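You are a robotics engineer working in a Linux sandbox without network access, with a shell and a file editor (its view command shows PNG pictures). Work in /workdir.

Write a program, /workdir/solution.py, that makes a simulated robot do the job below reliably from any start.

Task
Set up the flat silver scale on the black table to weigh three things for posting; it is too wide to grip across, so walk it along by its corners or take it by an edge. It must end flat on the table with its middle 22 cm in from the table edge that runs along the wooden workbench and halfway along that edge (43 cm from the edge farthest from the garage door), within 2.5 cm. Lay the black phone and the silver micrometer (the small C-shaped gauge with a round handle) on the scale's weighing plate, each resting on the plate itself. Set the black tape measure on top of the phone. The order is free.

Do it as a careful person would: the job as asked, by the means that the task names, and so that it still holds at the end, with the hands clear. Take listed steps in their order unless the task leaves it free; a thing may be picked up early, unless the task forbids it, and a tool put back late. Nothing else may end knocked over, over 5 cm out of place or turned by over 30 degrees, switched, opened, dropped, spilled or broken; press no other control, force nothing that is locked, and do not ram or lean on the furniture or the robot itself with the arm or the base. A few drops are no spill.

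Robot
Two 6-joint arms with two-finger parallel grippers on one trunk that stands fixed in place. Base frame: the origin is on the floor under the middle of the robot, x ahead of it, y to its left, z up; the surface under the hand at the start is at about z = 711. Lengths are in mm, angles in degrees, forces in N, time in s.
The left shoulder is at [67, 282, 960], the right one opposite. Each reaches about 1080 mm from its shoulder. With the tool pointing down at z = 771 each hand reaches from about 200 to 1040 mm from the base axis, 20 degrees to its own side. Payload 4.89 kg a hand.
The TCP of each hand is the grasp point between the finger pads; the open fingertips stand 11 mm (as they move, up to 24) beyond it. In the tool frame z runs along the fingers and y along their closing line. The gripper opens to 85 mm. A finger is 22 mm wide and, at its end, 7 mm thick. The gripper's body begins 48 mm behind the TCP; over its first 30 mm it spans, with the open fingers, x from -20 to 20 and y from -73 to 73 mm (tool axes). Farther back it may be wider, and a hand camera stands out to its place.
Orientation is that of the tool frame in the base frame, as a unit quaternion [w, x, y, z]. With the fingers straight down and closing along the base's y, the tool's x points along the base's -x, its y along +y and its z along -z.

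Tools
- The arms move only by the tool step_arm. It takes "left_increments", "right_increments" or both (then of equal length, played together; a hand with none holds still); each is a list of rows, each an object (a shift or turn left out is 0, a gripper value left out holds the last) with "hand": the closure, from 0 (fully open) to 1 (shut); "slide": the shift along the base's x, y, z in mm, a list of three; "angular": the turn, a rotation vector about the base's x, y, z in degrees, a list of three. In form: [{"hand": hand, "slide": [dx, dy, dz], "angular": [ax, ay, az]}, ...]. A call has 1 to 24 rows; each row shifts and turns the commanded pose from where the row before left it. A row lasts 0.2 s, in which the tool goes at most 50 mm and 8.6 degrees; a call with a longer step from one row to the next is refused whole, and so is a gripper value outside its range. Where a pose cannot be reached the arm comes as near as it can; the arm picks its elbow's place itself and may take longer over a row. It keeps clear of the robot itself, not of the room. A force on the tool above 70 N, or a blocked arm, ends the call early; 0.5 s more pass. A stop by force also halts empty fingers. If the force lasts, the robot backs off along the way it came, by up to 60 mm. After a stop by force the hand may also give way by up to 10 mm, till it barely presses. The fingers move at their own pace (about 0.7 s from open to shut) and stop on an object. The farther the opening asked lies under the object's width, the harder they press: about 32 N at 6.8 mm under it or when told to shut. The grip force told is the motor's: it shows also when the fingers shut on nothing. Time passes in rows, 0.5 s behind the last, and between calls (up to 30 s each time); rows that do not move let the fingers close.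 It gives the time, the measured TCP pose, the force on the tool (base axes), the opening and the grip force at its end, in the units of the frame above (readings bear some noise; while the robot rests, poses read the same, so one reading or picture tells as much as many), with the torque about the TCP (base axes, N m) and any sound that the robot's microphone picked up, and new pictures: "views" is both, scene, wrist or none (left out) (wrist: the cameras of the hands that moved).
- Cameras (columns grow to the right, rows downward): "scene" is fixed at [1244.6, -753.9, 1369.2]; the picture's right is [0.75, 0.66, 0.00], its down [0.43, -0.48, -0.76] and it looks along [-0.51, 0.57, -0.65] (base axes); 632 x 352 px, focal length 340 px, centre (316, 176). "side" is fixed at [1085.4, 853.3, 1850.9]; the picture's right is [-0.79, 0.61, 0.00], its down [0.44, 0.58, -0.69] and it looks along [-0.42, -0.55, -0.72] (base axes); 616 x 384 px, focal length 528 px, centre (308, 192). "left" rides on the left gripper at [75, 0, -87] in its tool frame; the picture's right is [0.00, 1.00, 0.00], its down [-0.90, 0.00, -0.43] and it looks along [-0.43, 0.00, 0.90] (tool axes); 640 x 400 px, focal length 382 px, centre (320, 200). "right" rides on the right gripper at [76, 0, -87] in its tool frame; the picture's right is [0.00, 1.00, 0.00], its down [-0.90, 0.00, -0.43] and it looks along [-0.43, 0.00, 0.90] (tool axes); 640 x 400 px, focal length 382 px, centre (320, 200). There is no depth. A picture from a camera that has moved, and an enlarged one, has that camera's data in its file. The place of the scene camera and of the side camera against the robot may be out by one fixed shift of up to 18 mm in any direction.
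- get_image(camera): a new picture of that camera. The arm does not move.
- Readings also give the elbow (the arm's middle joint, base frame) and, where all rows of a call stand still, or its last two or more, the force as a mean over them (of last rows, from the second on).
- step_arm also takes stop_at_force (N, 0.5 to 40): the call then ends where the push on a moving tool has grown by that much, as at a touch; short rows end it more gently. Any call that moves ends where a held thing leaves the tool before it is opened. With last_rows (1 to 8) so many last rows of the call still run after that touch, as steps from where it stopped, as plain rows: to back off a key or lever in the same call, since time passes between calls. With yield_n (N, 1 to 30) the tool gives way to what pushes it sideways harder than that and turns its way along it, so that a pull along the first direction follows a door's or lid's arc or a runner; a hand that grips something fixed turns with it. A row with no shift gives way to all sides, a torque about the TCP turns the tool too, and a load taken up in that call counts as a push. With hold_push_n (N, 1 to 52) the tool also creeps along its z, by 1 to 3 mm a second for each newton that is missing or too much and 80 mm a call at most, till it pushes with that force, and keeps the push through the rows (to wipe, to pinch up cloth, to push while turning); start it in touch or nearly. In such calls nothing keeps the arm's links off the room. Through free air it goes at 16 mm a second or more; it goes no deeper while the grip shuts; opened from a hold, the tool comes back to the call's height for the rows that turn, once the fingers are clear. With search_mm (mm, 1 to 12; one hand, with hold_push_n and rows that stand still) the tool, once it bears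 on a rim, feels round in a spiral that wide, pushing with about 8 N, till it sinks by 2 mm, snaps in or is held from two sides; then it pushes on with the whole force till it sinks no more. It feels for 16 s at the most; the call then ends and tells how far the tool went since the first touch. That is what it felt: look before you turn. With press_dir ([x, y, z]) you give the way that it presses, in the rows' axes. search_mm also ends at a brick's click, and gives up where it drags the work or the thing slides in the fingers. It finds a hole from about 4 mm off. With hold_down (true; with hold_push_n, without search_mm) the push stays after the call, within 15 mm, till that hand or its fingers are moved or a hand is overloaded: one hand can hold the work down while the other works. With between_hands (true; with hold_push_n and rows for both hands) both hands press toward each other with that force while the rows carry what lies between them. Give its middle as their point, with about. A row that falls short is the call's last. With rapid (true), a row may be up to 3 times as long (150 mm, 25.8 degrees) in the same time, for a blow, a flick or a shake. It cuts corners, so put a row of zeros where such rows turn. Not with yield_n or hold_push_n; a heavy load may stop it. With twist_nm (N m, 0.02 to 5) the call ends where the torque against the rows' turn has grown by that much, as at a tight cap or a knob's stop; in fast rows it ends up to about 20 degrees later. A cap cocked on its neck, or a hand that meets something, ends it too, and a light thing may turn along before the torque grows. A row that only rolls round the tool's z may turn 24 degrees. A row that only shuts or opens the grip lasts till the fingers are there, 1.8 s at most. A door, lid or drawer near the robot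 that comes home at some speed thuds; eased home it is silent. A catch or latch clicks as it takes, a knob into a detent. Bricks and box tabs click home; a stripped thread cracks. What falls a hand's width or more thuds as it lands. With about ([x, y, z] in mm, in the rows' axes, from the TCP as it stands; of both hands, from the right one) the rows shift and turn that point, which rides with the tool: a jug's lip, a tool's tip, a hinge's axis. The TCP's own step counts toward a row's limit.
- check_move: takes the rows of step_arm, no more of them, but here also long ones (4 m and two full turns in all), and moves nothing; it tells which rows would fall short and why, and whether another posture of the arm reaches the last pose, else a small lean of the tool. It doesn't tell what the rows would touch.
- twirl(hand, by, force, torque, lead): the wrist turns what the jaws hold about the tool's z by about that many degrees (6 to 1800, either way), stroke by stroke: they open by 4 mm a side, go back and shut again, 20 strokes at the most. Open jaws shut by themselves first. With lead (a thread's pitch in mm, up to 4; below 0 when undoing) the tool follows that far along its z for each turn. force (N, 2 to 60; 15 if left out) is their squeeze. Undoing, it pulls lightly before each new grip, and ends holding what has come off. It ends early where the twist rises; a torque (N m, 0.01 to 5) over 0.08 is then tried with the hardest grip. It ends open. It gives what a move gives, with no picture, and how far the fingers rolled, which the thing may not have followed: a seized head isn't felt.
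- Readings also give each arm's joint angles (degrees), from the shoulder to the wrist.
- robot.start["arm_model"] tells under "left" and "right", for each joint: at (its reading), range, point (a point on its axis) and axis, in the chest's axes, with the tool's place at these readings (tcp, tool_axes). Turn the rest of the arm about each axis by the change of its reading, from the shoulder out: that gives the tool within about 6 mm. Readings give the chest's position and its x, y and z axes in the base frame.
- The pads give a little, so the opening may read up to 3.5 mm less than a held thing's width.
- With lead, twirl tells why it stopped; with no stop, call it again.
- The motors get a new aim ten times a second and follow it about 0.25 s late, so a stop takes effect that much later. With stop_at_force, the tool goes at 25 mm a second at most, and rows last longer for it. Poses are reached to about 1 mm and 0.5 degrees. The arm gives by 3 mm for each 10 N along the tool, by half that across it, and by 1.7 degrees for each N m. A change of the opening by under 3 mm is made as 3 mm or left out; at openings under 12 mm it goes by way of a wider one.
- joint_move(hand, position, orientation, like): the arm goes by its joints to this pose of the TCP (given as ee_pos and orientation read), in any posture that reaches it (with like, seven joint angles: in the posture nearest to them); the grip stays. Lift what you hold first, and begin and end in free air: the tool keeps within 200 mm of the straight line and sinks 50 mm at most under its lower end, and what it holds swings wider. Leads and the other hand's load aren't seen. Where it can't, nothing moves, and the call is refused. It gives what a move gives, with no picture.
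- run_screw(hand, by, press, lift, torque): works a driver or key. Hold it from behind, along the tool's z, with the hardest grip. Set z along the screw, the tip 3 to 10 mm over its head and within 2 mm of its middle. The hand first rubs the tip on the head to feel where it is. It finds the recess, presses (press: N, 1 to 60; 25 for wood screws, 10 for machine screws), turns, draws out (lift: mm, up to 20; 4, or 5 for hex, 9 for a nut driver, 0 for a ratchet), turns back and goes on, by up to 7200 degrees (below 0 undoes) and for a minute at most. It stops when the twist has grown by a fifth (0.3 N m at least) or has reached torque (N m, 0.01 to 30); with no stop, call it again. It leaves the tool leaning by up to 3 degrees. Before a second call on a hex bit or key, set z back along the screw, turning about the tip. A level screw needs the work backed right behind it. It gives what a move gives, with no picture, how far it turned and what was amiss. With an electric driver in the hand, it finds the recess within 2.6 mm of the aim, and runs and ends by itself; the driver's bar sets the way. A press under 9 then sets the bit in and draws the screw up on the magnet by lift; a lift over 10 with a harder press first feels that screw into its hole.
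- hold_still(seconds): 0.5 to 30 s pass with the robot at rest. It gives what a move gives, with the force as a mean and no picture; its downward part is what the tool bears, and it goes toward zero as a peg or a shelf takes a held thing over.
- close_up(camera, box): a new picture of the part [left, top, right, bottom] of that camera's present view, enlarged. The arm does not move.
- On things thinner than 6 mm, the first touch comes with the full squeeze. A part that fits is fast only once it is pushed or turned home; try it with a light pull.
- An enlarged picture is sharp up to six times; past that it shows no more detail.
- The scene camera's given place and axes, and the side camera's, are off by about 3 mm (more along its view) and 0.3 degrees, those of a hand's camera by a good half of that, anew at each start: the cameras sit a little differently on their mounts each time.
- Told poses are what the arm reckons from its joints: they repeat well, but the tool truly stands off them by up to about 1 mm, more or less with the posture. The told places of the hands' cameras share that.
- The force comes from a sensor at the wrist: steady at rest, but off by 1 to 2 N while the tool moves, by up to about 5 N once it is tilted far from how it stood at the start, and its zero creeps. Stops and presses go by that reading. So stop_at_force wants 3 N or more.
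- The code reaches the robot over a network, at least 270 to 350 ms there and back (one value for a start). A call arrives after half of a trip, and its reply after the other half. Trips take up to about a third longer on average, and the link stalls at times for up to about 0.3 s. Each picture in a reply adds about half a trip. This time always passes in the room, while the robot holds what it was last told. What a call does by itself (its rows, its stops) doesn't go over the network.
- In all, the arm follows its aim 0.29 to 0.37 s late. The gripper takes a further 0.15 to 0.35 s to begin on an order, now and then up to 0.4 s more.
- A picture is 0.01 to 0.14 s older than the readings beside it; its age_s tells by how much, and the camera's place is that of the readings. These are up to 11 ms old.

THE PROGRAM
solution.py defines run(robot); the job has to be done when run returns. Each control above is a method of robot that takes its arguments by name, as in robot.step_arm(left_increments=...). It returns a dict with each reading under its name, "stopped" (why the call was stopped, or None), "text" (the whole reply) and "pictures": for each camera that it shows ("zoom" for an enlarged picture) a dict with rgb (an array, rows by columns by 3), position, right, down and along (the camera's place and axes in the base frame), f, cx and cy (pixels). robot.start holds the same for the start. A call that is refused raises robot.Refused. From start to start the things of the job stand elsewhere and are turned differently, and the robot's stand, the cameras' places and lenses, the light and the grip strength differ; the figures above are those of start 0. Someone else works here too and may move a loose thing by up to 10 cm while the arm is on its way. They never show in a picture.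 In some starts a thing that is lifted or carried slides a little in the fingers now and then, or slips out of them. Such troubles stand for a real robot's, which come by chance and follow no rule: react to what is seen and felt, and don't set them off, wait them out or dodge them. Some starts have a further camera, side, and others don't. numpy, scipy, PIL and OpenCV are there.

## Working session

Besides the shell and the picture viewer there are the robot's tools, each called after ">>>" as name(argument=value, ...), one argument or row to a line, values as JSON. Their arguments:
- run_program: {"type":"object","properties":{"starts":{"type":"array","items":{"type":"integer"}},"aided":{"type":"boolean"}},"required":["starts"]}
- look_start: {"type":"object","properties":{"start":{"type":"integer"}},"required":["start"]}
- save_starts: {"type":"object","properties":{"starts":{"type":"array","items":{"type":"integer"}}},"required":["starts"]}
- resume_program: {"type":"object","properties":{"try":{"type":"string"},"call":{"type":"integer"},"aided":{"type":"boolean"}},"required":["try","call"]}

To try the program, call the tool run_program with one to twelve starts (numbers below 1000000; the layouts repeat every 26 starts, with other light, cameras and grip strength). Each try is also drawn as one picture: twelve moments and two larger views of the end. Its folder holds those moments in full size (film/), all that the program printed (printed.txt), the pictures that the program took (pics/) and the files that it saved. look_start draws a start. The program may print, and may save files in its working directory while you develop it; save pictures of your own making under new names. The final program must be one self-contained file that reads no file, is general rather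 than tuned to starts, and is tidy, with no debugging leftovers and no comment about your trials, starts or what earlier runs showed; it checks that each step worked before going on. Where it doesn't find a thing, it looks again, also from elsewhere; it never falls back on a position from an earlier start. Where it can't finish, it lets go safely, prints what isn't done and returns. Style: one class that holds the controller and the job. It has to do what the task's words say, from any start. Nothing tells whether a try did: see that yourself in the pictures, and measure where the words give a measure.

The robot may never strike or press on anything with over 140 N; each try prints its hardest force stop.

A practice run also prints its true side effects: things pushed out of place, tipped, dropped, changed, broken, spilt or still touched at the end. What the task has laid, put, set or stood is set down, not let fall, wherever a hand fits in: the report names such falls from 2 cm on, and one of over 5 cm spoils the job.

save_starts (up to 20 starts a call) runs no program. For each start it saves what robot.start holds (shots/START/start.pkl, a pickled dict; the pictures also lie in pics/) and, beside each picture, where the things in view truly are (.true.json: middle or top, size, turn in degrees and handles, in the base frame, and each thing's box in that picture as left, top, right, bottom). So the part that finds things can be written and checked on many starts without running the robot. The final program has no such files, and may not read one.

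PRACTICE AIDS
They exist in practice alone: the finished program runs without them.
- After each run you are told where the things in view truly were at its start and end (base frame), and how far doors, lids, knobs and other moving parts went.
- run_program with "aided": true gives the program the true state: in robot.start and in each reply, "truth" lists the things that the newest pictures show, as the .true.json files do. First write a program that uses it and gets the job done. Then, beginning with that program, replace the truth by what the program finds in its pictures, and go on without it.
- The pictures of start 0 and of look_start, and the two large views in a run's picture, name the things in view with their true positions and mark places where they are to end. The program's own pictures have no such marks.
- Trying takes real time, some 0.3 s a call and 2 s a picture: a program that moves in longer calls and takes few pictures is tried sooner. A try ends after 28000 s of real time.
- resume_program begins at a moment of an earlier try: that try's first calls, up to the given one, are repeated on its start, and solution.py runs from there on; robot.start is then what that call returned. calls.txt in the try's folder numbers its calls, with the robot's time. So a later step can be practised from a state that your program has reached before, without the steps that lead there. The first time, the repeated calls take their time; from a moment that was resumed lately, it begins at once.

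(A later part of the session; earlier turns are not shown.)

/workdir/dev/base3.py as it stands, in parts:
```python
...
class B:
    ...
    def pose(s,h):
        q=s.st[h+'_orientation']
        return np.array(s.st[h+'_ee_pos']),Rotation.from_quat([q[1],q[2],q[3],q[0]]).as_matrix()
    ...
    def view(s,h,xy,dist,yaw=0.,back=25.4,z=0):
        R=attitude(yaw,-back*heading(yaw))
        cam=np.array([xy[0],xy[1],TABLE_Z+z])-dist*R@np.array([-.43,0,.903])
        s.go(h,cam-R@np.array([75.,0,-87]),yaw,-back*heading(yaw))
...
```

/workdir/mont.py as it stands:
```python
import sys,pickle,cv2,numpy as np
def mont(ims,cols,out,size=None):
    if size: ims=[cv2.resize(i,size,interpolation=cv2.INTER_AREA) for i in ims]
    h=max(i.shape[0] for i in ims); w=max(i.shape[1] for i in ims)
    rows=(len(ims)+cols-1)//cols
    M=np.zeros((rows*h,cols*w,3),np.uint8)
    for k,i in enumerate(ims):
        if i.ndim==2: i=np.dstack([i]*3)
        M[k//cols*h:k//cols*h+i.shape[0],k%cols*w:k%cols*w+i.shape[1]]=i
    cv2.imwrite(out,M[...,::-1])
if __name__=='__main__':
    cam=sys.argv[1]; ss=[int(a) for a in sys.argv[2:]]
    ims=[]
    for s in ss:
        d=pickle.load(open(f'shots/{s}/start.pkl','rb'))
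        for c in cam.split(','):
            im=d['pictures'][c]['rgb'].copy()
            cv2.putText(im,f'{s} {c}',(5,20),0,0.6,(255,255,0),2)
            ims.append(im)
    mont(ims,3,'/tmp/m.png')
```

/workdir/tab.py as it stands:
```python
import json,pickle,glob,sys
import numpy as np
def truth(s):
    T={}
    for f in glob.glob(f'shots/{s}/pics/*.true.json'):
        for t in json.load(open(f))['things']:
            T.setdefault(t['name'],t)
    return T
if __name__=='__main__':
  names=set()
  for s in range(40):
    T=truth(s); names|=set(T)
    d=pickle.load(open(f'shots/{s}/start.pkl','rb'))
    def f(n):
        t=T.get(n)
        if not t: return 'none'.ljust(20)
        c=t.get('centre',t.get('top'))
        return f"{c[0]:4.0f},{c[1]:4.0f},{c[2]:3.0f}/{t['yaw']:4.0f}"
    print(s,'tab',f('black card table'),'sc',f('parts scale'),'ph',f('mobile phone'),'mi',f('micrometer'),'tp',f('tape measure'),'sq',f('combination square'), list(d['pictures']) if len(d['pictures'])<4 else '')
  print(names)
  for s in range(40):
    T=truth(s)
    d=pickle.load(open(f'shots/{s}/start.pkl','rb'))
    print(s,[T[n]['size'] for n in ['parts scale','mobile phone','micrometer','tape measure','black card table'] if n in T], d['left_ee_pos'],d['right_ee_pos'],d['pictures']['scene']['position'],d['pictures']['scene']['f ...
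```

View /tmp/m.png

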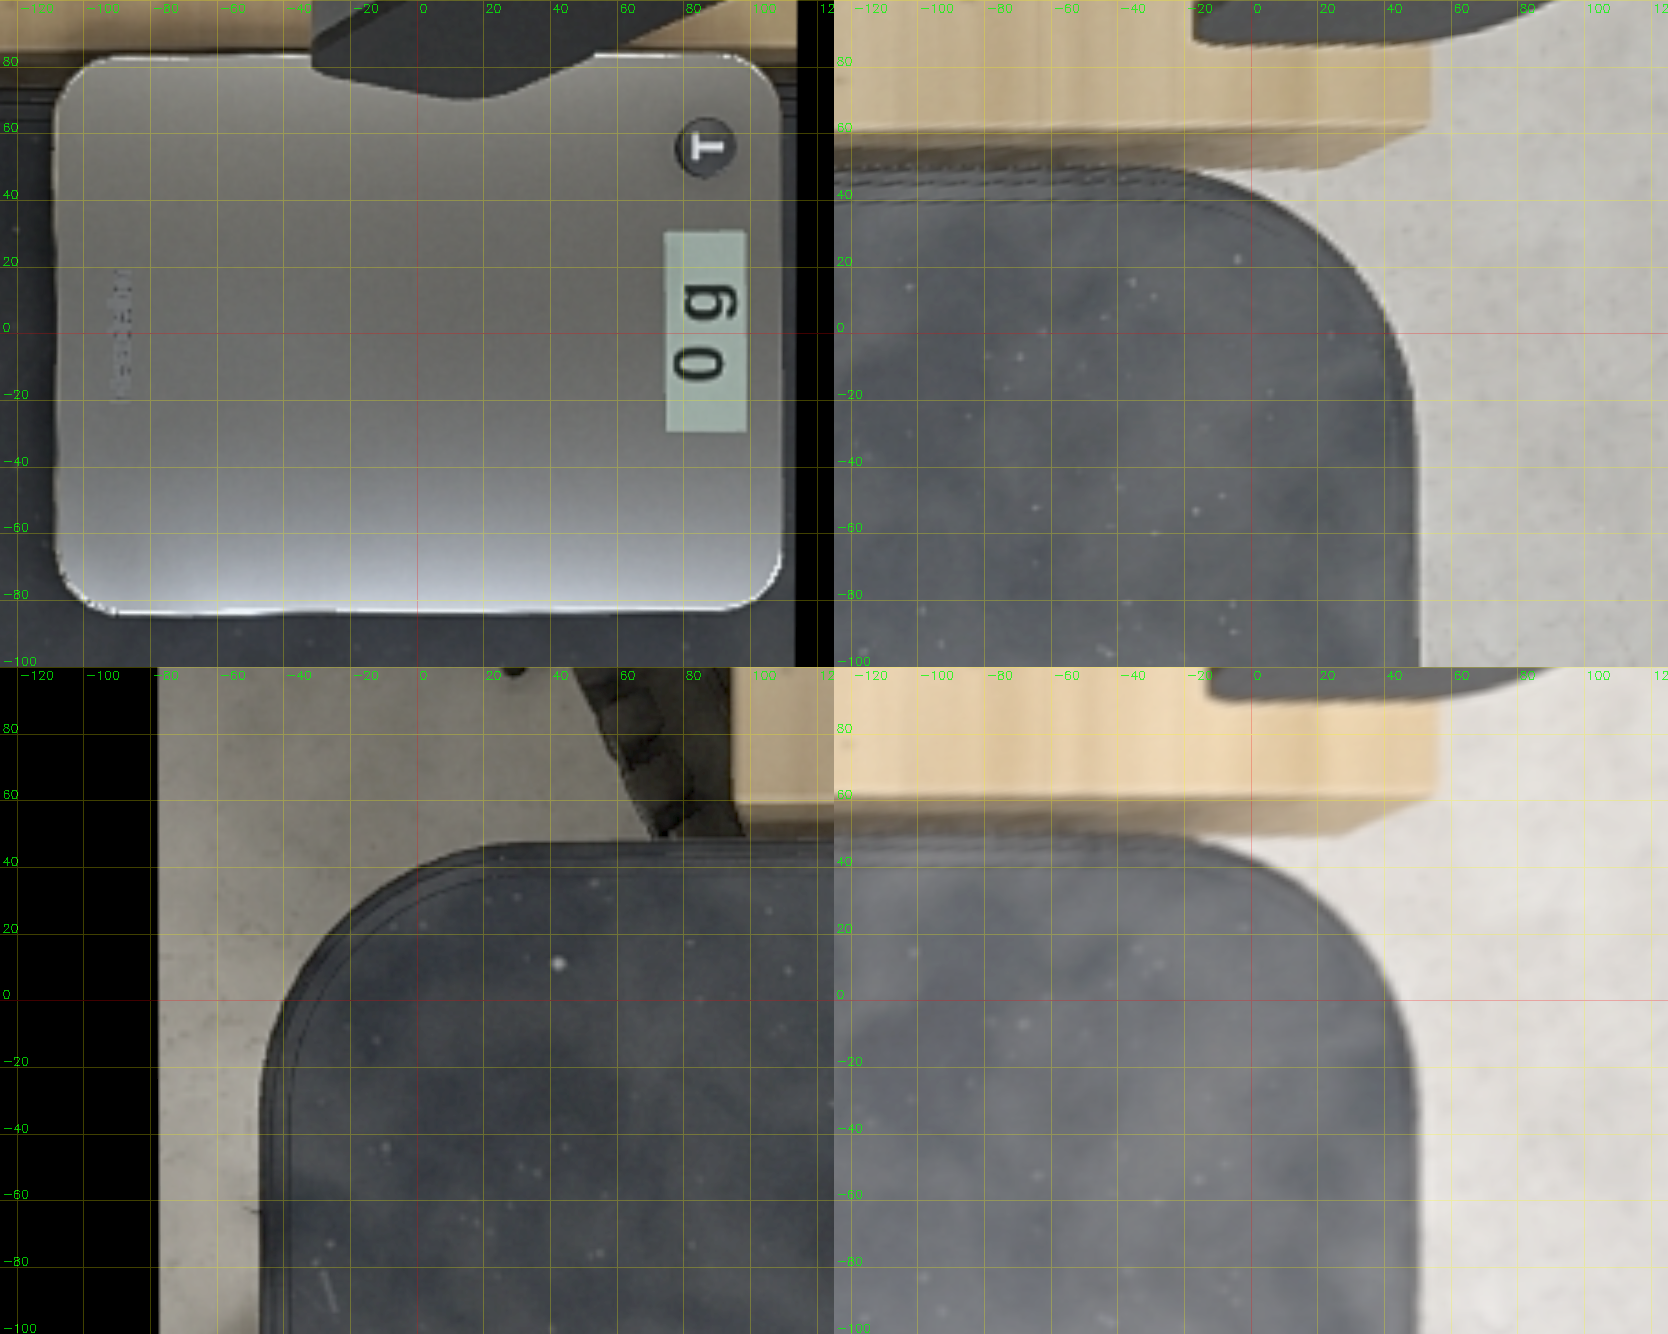

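```bash
mkdir -p /workdir/src; cd /workdir; cat > src/a_head.py <<'E'
"""Set up the parts scale and load it with the phone, the micrometer and the tape measure.

Lengths are in mm, angles in degrees, forces in N. Heights count from the table top.
A place is [x, y, yaw, height of what the thing rests on].
"""
import cv2
import numpy as np
from scipy import fft
from scipy.spatial.transform import Rotation

TABLE_Z = 711.0
E
cat > src/b_geom.py <<'E'


# ------------------------------------------------------------------ geometry

def heading(angle):
    return np.array([np.cos(np.radians(angle)), np.sin(np.radians(angle))])


def bearing(vector):
    return np.degrees(np.arctan2(vector[1], vector[0]))


def wrap(angle, middle=0.0):
    return (angle - middle + 180) % 360 - 180 + middle


def turned(points, angle):
    c, s = heading(angle)
    return np.asarray(points, float) @ np.array([[c, s], [-s, c]])


def to_base(place, points):
    return turned(points, place[2]) + place[:2]


def to_own(place, points):
    return turned(np.asarray(points, float) - place[:2], -place[2])


def arc(x, y, radius, first, last):
    angles = np.linspace(first, last, int(abs(last - first)) // 15 + 1)
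    return [(x, y) + radius * heading(a) for a in angles]


def oblong(half_x, half_y, radius=0.0, x=0.0, y=0.0):
    """Closed anticlockwise outline of a rectangle with rounded corners."""
    points = []
    for k, (sx, sy) in enumerate([(1, 1), (-1, 1), (-1, -1), (1, -1)]):
        points += arc(x + sx * (half_x - radius), y + sy * (half_y - radius), radius, 90 * k, 90 * k + 90)
    return points + points[:1]


def edge(points, height, side, spacing, weight=1.0):
    """Samples along a line as rows of x, y, z, tangent x, tangent y, side, weight.

    side is 1 where the line's left is the lighter, -1 where it is the darker, 0 where either may be.
    """
    points = np.array(points, float)
    run = np.r_[0, np.cumsum(np.linalg.norm(np.diff(points, axis=0), axis=1))]
    stops = np.linspace(0, run[-1], max(1, round(run[-1] / spacing)) + 1)
    ends = np.stack([np.interp(stops, run, points[:, k]) for k in (0, 1)], 1)
    tangent = np.diff(ends, axis=0)
    tangent /= np.linalg.norm(tangent, axis=1, keepdims=True)
    ones = np.ones((len(tangent), 1))
    return np.hstack([(ends[1:] + ends[:-1]) / 2, height * ones, tangent, side * ones, weight * ones])
E
cat > src/c_shapes.py <<'E'


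# ------------------------------------------------------------------ the things, each in its own frame

def table_edges():
    """x points away from the garage door, y toward the workbench."""
    return np.vstack([edge(oblong(430, 430, 80), 0, -1, 8), edge([(-280, 440), (430, 440)], 0, 1, 16)])


def scale_edges():
    """x points toward the display."""
    return np.vstack([edge(oblong(109.6, 84.6, 20), 16.5, 1, 4),
                      edge(oblong(12, 30, x=86.5), 18, 0, 4, 0.7),
                      edge(arc(86, 55, 9, 0, 360), 20, -1, 3)])


def phone_edges():
    """The two side keys are on the -y side."""
    keys = [edge([(x0, -38.5), (x0, -40), (x1, -40), (x1, -38.5)], 7.5, 1, 1.5) for x0, x1 in [(-39.5, -16.3), (12, 31)]]
    return np.vstack([edge(oblong(75, 34.7, 10), 10.5, -1, 3), edge(oblong(78.3, 37.9, 13), 9.5, 0, 3, 0.6)] + keys)


def micrometer_edges():
    """x runs from the handle to the anvil, y from the spindle to the bow."""
    frame = [(-9.8, -23), (1.3, -23), (1.5, -4.6), (6.7, 4), (18.3, 8), (30.7, 4), (35.5, -5.6), (36.2, -22),
             (48.8, -22), (49.5, -2.6), (41.3, 16), (19.7, 23.7), (-1.2, 17), (-9.8, -1.6), (-9.8, -10)]
    label = [(3.3, 14), (6, 8.3), (19.7, 11), (35, 7), (38.8, 13), (19.7, 21.2), (3.3, 14)]
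    lines = [edge(frame, 11.5, 1, 2.5), edge(label, 11.5, -1, 2.5, 0.5), edge([(-80.5, -12), (-80.5, -22)], 10, 1, 2.5)]
    for x0, x1, radius, height in [(3, 28, 3, 7), (-25, -11, 6.7, 8), (-66, -30, 8.7, 9), (-80, -70, 6.3, 10)]:
        lines += [edge([(x0, -17 - radius), (x1, -17 - radius)], height, 1, 2.5),
                  edge([(x1, -17 + radius), (x0, -17 + radius)], height, 1, 2.5)]
    return np.vstack(lines)


def tape_edges():
    """The belt clip lies along x; the lock and the hook are on the flat -y side."""
    case = arc(1, -1, 26.7, 0, 180) + arc(-21.5, -23, 4, 180, 270) + arc(24.5, -23, 4, 270, 360) + [(27.7, -1)]
    clip = [(-20, -9.2), (22.8, -8.4), (22.8, 7), (-20, 7.6), (-20, -9.2)]
    slot = [(-8, -3.8), (12.5, -2.6), (12.5, 1), (-8, 2)]
    return np.vstack([edge(case, 26, 0, 2.5), edge(clip, 32, 1, 2), edge(slot, 32, -1, 2, 0.7),
                      edge(arc(-1, -1, 21.3, 30, 150), 28.5, 0, 2.5, 0.6),
                      edge(arc(-1, -1, 21.3, 210, 330), 28.5, 0, 2.5, 0.6),
                      edge([(30.4, -32), (30.4, -20)], 20, 0, 2), edge([(18, -29.3), (28, -29.3)], 20, 0, 2)])
E
cat > src/d_vision.py <<'E'


# ------------------------------------------------------------------ vision

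def project(picture, points):
    """Pixel coordinates (column, row) of points in the base frame."""
    rays = points - picture["position"]
    depth = np.maximum(rays @ picture["along"], 1.0)
    return np.stack([picture["cx"] - 0.5 + picture["f"] * (rays @ picture["right"]) / depth,
                     picture["cy"] - 0.5 + picture["f"] * (rays @ picture["down"]) / depth], -1).astype(np.float32)


def sample(image, pixels):
    return cv2.remap(image, pixels, None, cv2.INTER_LINEAR, borderValue=0)


def fingertip(opening):
    """How far the fingertips stand beyond the TCP; they swing on links 57 mm long."""
    return np.sqrt(57.0 ** 2 - (opening / 2 - 5) ** 2) - 32.9


def clear_pixels(picture, tcp, axes, opening):
    """1 where a hand's picture shows the room, 0 where it shows the hand's own fingers."""
    clear = np.ones(picture["rgb"].shape[:2], np.float32)
    inner, tip = opening / 2 - 2, fingertip(opening)
    sections = [(13, inner + 12, tip + 2), (14, inner + 19, tip - 20), (17, inner + 24, tip - 34), (21, inner + 50, -42)]
    for side in (-1, 1):
        for pair in zip(sections, sections[1:]):
            corners = [(sx * x, side * y, z) for x, outer, z in pair for sx in (-1, 1) for y in (inner, outer)]
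            pixels = project(picture, tcp + np.array(corners) @ axes.T)
            cv2.fillConvexPoly(clear, cv2.convexHull(pixels.astype(np.int32)), 0)
    return clear


def brightness(picture, blur):
    return np.log(cv2.GaussianBlur(picture["rgb"].astype(np.float32).mean(2), (0, 0), blur) + 8)


def slopes(image, clear, faint):
    """Gradient as a complex image, scaled so that every clear edge has a height of about 1."""
    gx, gy = (cv2.Sobel(image, cv2.CV_32F, k, 1 - k, scale=0.125) * clear for k in (1, 0))
    return (gx + 1j * gy) / np.sqrt(3 * cv2.GaussianBlur(gx * gx + gy * gy, (0, 0), 2.5) + faint ** 2)


def guesses(pictures, edges, middle, span, rests, yaws, cell, count):
    """The likeliest places of a shape within span of middle, from the pictures laid flat side by side."""
    extent = np.linalg.norm(edges[:, :2], axis=1).max()
    n = fft.next_fast_len(int(2 * (span + extent) / cell))
    steps = (np.arange(n) - n // 2) * cell
    level = TABLE_Z + rests + np.median(edges[:, 2])
    grid = np.dstack(np.meshgrid(middle[0] + steps, middle[1] + steps) + (np.full((n, n), level),))
    field, views = np.zeros((n, n), np.complex64), np.zeros((n, n), np.float32)
    for picture in pictures:
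        pixels = project(picture, grid)
        pixel_size = (picture["position"][2] - level) / picture["f"]
        clear = cv2.erode((sample(picture["clear"], pixels) > 0.99).astype(np.float32), np.ones((3, 3)))
        field += slopes(sample(brightness(picture, 0.6 * cell / pixel_size), pixels), clear, 0.05)
        views += clear
    field /= np.maximum(views, 1)
    spectra = fft.fft2(np.stack([field, field ** 2 / (np.abs(field) + 1e-6)]))
    sided = edges[:, 5] != 0
    best, best_yaw = np.full((n, n), -1.0), np.zeros((n, n))
    for yaw in yaws:
        column, row = np.round(turned(edges[:, :2], yaw) / cell).astype(int).T
        normal = turned(edges[:, 3:5], yaw + 90) @ [1, 1j]
        pattern = np.zeros((2, n, n), np.complex64)
        np.add.at(pattern, (1 - sided, row, column), np.where(sided, normal * edges[:, 5], normal ** 2) * edges[:, 6])
        match = fft.ifft2((spectra * fft.fft2(pattern).conj()).sum(0)).real
        best_yaw[match > best] = yaw
        best = np.maximum(best, match)
    best[np.maximum.outer(np.abs(steps), np.abs(steps)) > span] = -1
    places = []
    for _ in range(count):
        row, column = np.unravel_index(best.argmax(), best.shape)
        places.append(np.array([*grid[row, column, :2], best_yaw[row, column], rests]))
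        cv2.circle(best, (int(column), int(row)), 5, -1, -1)
    return places


def agreement(pictures, edges, places, blur):
    """For each place: how well the shape's edges in view match the pictures, and the share that is in view."""
    c, s = heading(places[:, 2:3])
    x, y, z, tx, ty, side, weight = edges.T
    points = np.stack([places[:, :1] + c * x - s * y, places[:, 1:2] + s * x + c * y, TABLE_Z + places[:, 3:] + z], -1)
    tangents = np.stack([c * tx - s * ty, s * tx + c * ty, 0 * c * tx], -1)
    total = views = 0
    for picture in pictures:
        if blur not in picture["slopes"]:
            field = slopes(brightness(picture, blur), picture["clear"], 0.04 / blur ** 0.5)
            picture["slopes"][blur] = np.dstack([field.real, field.imag, picture["clear"]])
        pixels = project(picture, points)
        run = (project(picture, points + tangents) - pixels) @ np.complex64([1, 1j])
        seen = sample(picture["slopes"][blur], pixels)
        across = (seen[..., 0] + 1j * seen[..., 1]) * 1j * run.conj() / (np.abs(run) + 1e-6)
        total = total + np.where(side != 0, side * across.real, (across ** 2).real / (np.abs(across) + 1e-6))
        views = views + seen[..., 2]
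    share = np.minimum(views, 1) @ weight / weight.sum()
    return (total / np.maximum(views, 1)) @ weight / weight.sum() / np.maximum(share, 0.05), share


def fit(pictures, edges, place, free_height=False):
    """Move a place uphill to where the shape matches best; gives the place, its match and its share in view."""
    lever = np.sqrt((edges[:, :2] ** 2).sum(1).mean())
    ranges = [(0, -1, 1)] * 3 + [(0, -1, 1) if free_height else (0,)]
    moves = np.stack(np.meshgrid(*ranges), -1).reshape(-1, 4) * [1, 1, np.degrees(1 / lever), 2]
    pixel_size = min((p["position"][2] - TABLE_Z) / p["f"] for p in pictures)
    for blur, stride in [(3.0, 2.0), (1.6, 1.0), (0.9, 0.5), (0.9, 0.15)]:
        for _ in range(12):
            trials = place + moves * stride * pixel_size
            match, share = agreement(pictures, edges, trials, blur)
            k = np.argmax(match * np.sqrt(share))
            place = trials[k]
            if k == 0:
                break
    return place, match[k], share[k]
E
cat > dev/evalv.py <<'E'
import sys,pickle,glob,json,time
sys.path.insert(0,'/workdir'); sys.path.insert(0,'/workdir/dev')
for f in ('a_head','b_geom','c_shapes','d_vision'): exec(open(f'/workdir/src/{f}.py').read())
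from tab import truth
from mont import mont
NAMES={'scale':'parts scale','phone':'mobile phone','micrometer':'micrometer','tape':'tape measure','table':'black card table'}
ED={'scale':scale_edges(),'phone':phone_edges(),'micrometer':micrometer_edges(),'tape':tape_edges(),'table':table_edges()}
def true_place(T,n):
    t=T[NAMES[n]]; c=t.get('centre',t.get('top'))
    p=np.array([c[0],c[1],t['yaw']-(90 if n in('scale','table') else 0),0.])
    if n=='phone': p[:2]=to_base(p,[0,1.1])
    if n!='table': p[3]=round(t['foot_top_z'][0]-711+(2 if n=='micrometer' else 0))
    return p
def prep(pic,pose,w):
    p=dict(pic); p['clear']=clear_pixels(p,pose[0],pose[1],w); p['slopes']={}; return p
def start_pic(s,h):
    d=pickle.load(open(f'/workdir/shots/{s}/start.pkl','rb')); q=d[h+'_orientation']
    return prep(d['pictures'][h],(np.array(d[h+'_ee_pos']),Rotation.from_quat([q[1],q[2],q[3],q[0]]).as_matrix()),d[h+'_grip_width'])
def draw(p,items,zoom=1,g=0.7):
    im=(255*(p['rgb']/255.)**g).astype(np.uint8); im[p['clear']<.5,2]=120
    im=cv2.resize(im,None,fx=zoom,fy=zoom,interpolation=cv2.INTER_CUBIC)
    for e,pl,col in items:
        uv=project(p,np.c_[to_base(pl,e[:,:2]),TABLE_Z+pl[3]+e[:,2]])
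        for u,v in (uv+.5)*zoom-.5:
            if abs(u)<1e4 and abs(v)<1e4: cv2.circle(im,(int(round(u)),int(round(v))),0 if zoom<2 else 1,col,-1)
    return im
E
cat > dev/t1.py <<'E'
from evalv import *
import multiprocessing as mp
def job(a):
    s,h=a; T=truth(s); p=start_pic(s,h); out=[]
    mid=p['position'][:2]+[230,0]
    for n in ('scale','phone','micrometer','tape'):
        e=ED[n]; tp=true_place(T,n); t0=time.time()
        vis=agreement([p],e,tp[None],0.9)[1][0]
        G=guesses([p],e,mid,350,0,np.arange(0,360,6 if n=='tape' else 3),2.0,4)
        if n in('phone','scale'): G+=[g+[0,0,180,0] for g in G]
        F=[fit([p],e,g) for g in G]
        good=[f for f in F if np.linalg.norm(f[0][:2]-tp[:2])<7 and abs(wrap(f[0][2]-tp[2]))<6]
        flip=[f for f in F if np.linalg.norm(f[0][:2]-tp[:2])<7 and abs(wrap(f[0][2]-tp[2]))>170]
        bad=[f for f in F if not any(f is g for g in good+flip)]
        m=lambda L:max([f[1]*f[2]**.5 for f in L],default=0)
        out.append((n,s,h,vis,m(good),m(flip),m(bad),time.time()-t0))
    return out
if __name__=='__main__':
    cv2.setNumThreads(1)
    R=sum(mp.Pool(2).map(job,[(s,h) for s in range(int(sys.argv[1])) for h in ('left','right')]),[])
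    for n in ('scale','phone','micrometer','tape'):
        r=[x for x in R if x[0]==n]
        print(n,'time',np.mean([x[7] for x in r]).round(2),'false max when absent',np.round(sorted([x[6] for x in r if x[3]<.1])[-5:],2))
        print('  '+' '.join(f"{x[1]}{x[2][0]}:v{x[3]:.1f} {x[4]:.2f}/{x[5]:.2f}/{x[6]:.2f} |" for x in r if x[3]>.7))
E
time python3 dev/t1.py 20
```

```text
scale time 0.87 false max when absent [0.3  0.32 0.35 0.41 0.41]
  5l:v0.7 0.67/0.53/0.37 | 13l:v0.8 0.79/0.63/0.41 |
phone time 0.67 false max when absent [0.37 0.37 0.37 0.45 0.46]
  0r:v1.0 0.62/0.62/0.46 | 1r:v1.0 0.52/0.57/0.44 | 2r:v0.9 0.53/0.51/0.41 | 3r:v1.0 0.63/0.58/0.46 | 4r:v1.0 0.65/0.60/0.46 | 5r:v0.9 0.61/0.56/0.41 | 6r:v0.8 0.53/0.53/0.42 | 7r:v1.0 0.56/0.58/0.41 | 8r:v0.9 0.61/0.63/0.52 | 9r:v0.8 0.50/0.53/0.43 | 10r:v0.7 0.48/0.49/0.35 | 11r:v1.0 0.49/0.48/0.38 | 12r:v1.0 0.60/0.57/0.43 | 13r:v0.8 0.52/0.48/0.39 | 14r:v0.9 0.51/0.49/0.41 | 15r:v1.0 0.66/0.58/0.43 | 17r:v1.0 0.58/0.58/0.43 | 18r:v1.0 0.66/0.59/0.43 |
micrometer time 0.68 false max when absent [0.29 0.3  0.3  0.33 0.34]
  2l:v1.0 0.80/0.00/0.31 | 4l:v1.0 0.72/0.00/0.28 | 9l:v1.0 0.71/0.00/0.36 | 15l:v1.0 0.75/0.00/0.29 | 17l:v1.0 0.81/0.00/0.31 |
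tape time 0.31 false max when absent [0.27 0.29 0.32 0.32 0.35]
  0r:v1.0 0.56/0.00/0.26 | 2r:v1.0 0.50/0.00/0.30 | 4r:v1.0 0.55/0.00/0.32 | 5r:v1.0 0.61/0.00/0.36 | 6r:v0.7 0.51/0.00/0.33 | 7r:v1.0 0.56/0.00/0.32 | 10r:v1.0 0.61/0.00/0.28 | 12r:v1.0 0.51/0.00/0.28 | 13r:v0.9 0.47/0.00/0.28 | 15r:v1.0 0.53/0.00/0.38 | 18r:v1.0 0.56/0.00/0.31 | 19r:v0.8 0.47/0.00/0.34 |
real	0m51.611s
user	1m37.898s
sys	0m3.318s
```

```bash
cd /workdir; cat > dev/t2.py <<'E'
from evalv import *
ims=[]
for r in ('008_start1','008_start13'):
    S=pickle.load(open(f'/workdir/runs/{r}/shots.pkl','rb'))
    P=[prep(s['pic'],s['pose'],s['w']) for s in S]
    T=S[-1]['truth']
    sv=[p for p,s in zip(P,S) if s['tag'] in('L1','L2','L3','R1','R2')]
    t0=time.time()
    G=guesses(sv,ED['table'],[650,0],250,0,np.arange(-12,12.1,1),5.0,2)
    print('table',true_place(T,'table'),[(f[0].round(1),round(f[1],2),round(f[2],2)) for f in [fit(sv,ED['table'],g) for g in G]],time.time()-t0)
    for p,s in zip(P,S):
        n={v:k for k,v in NAMES.items()}.get(s['tag'])
        if not n: continue
        tp=true_place(T,n); f=fit([p],ED[n],tp,True); g=fit([p],ED[n],tp+[0,0,180,0],True)
        print(r,n,(f[0]-tp).round(1),round(f[1],2),round(f[2],2),'flip',round(g[1],2))
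        if n!='scale':
            c=project(p,np.r_[tp[:2],725]).astype(int)*2
            im=np.pad(draw(p,[(ED[n],f[0],(255,0,0))],2),((300,300),(300,300),(0,0)))
            ims.append(im[c[1]+300-300:c[1]+300+260,c[0]+300-190:c[0]+300+190])
ims.append(cv2.resize(draw(P[0],[]),(380,238)))
mont(ims[:5]+ims[7:11]+ims[-1:],5,'/tmp/m.png')
E
python3 dev/t2.py
```

```text
table [616. -66.   0.   0.] [(array([614.6, -57.1,  -0.8,   0. ]), np.float64(0.35), np.float64(0.66)), (array([ 6.17e+02,  5.32e+01, -6.00e-01,  0.00e+00]), np.float64(0.19), np.float64(0.8))] 0.3577301502227783
008_start1 scale [ 1.3  0.1 -0.1  2.6] 0.81 1.0 flip 0.73
008_start1 phone [ 0.4 -0.4  0.  -0.9] 0.67 1.0 flip 0.56
008_start1 phone [3.8 0.1 0.1 3.3] 0.53 1.0 flip 0.43
008_start1 tape [0.7 2.  1.5 0.7] 0.66 1.0 flip 0.38
008_start1 tape [ 0.8  2.7 -0.2 -1.2] 0.57 1.0 flip 0.4
008_start1 micrometer [-0.4  1.5 -0.3 -3.5] 0.77 1.0 flip 0.13
008_start1 micrometer [ 0.1  0.2 -0.5  0.1] 0.84 1.0 flip 0.13
table [616. -66.   0.   0.] [(array([ 6.198e+02, -6.610e+01,  3.000e-01,  0.000e+00]), np.float64(0.38), np.float64(0.66)), (array([6.19e+02, 5.11e+01, 4.00e-01, 0.00e+00]), np.float64(0.22), np.float64(0.8))] 0.3086247444152832
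008_start13 scale [1.2 0.4 0.4 0.5] 0.83 1.0 flip 0.71
008_start13 micrometer [-5.  -0.4  0.2 -3.5] 0.78 1.0 flip 0.13
008_start13 micrometer [ 1.  -0.2  0.1 -0.4] 0.79 1.0 flip 0.12
008_start13 phone [-2.9 -1.3  0.3  2.4] 0.57 1.0 flip 0.51
008_start13 phone [3.  1.  0.1 4.3] 0.59 1.0 flip 0.48
008_start13 tape [ 4.2 -0.9 -0.   8.9] 0.63 1.0 flip 0.3
008_start13 tape [ 0.6 -2.9  0.8 -5. ] 0.49 1.0 flip 0.36
```

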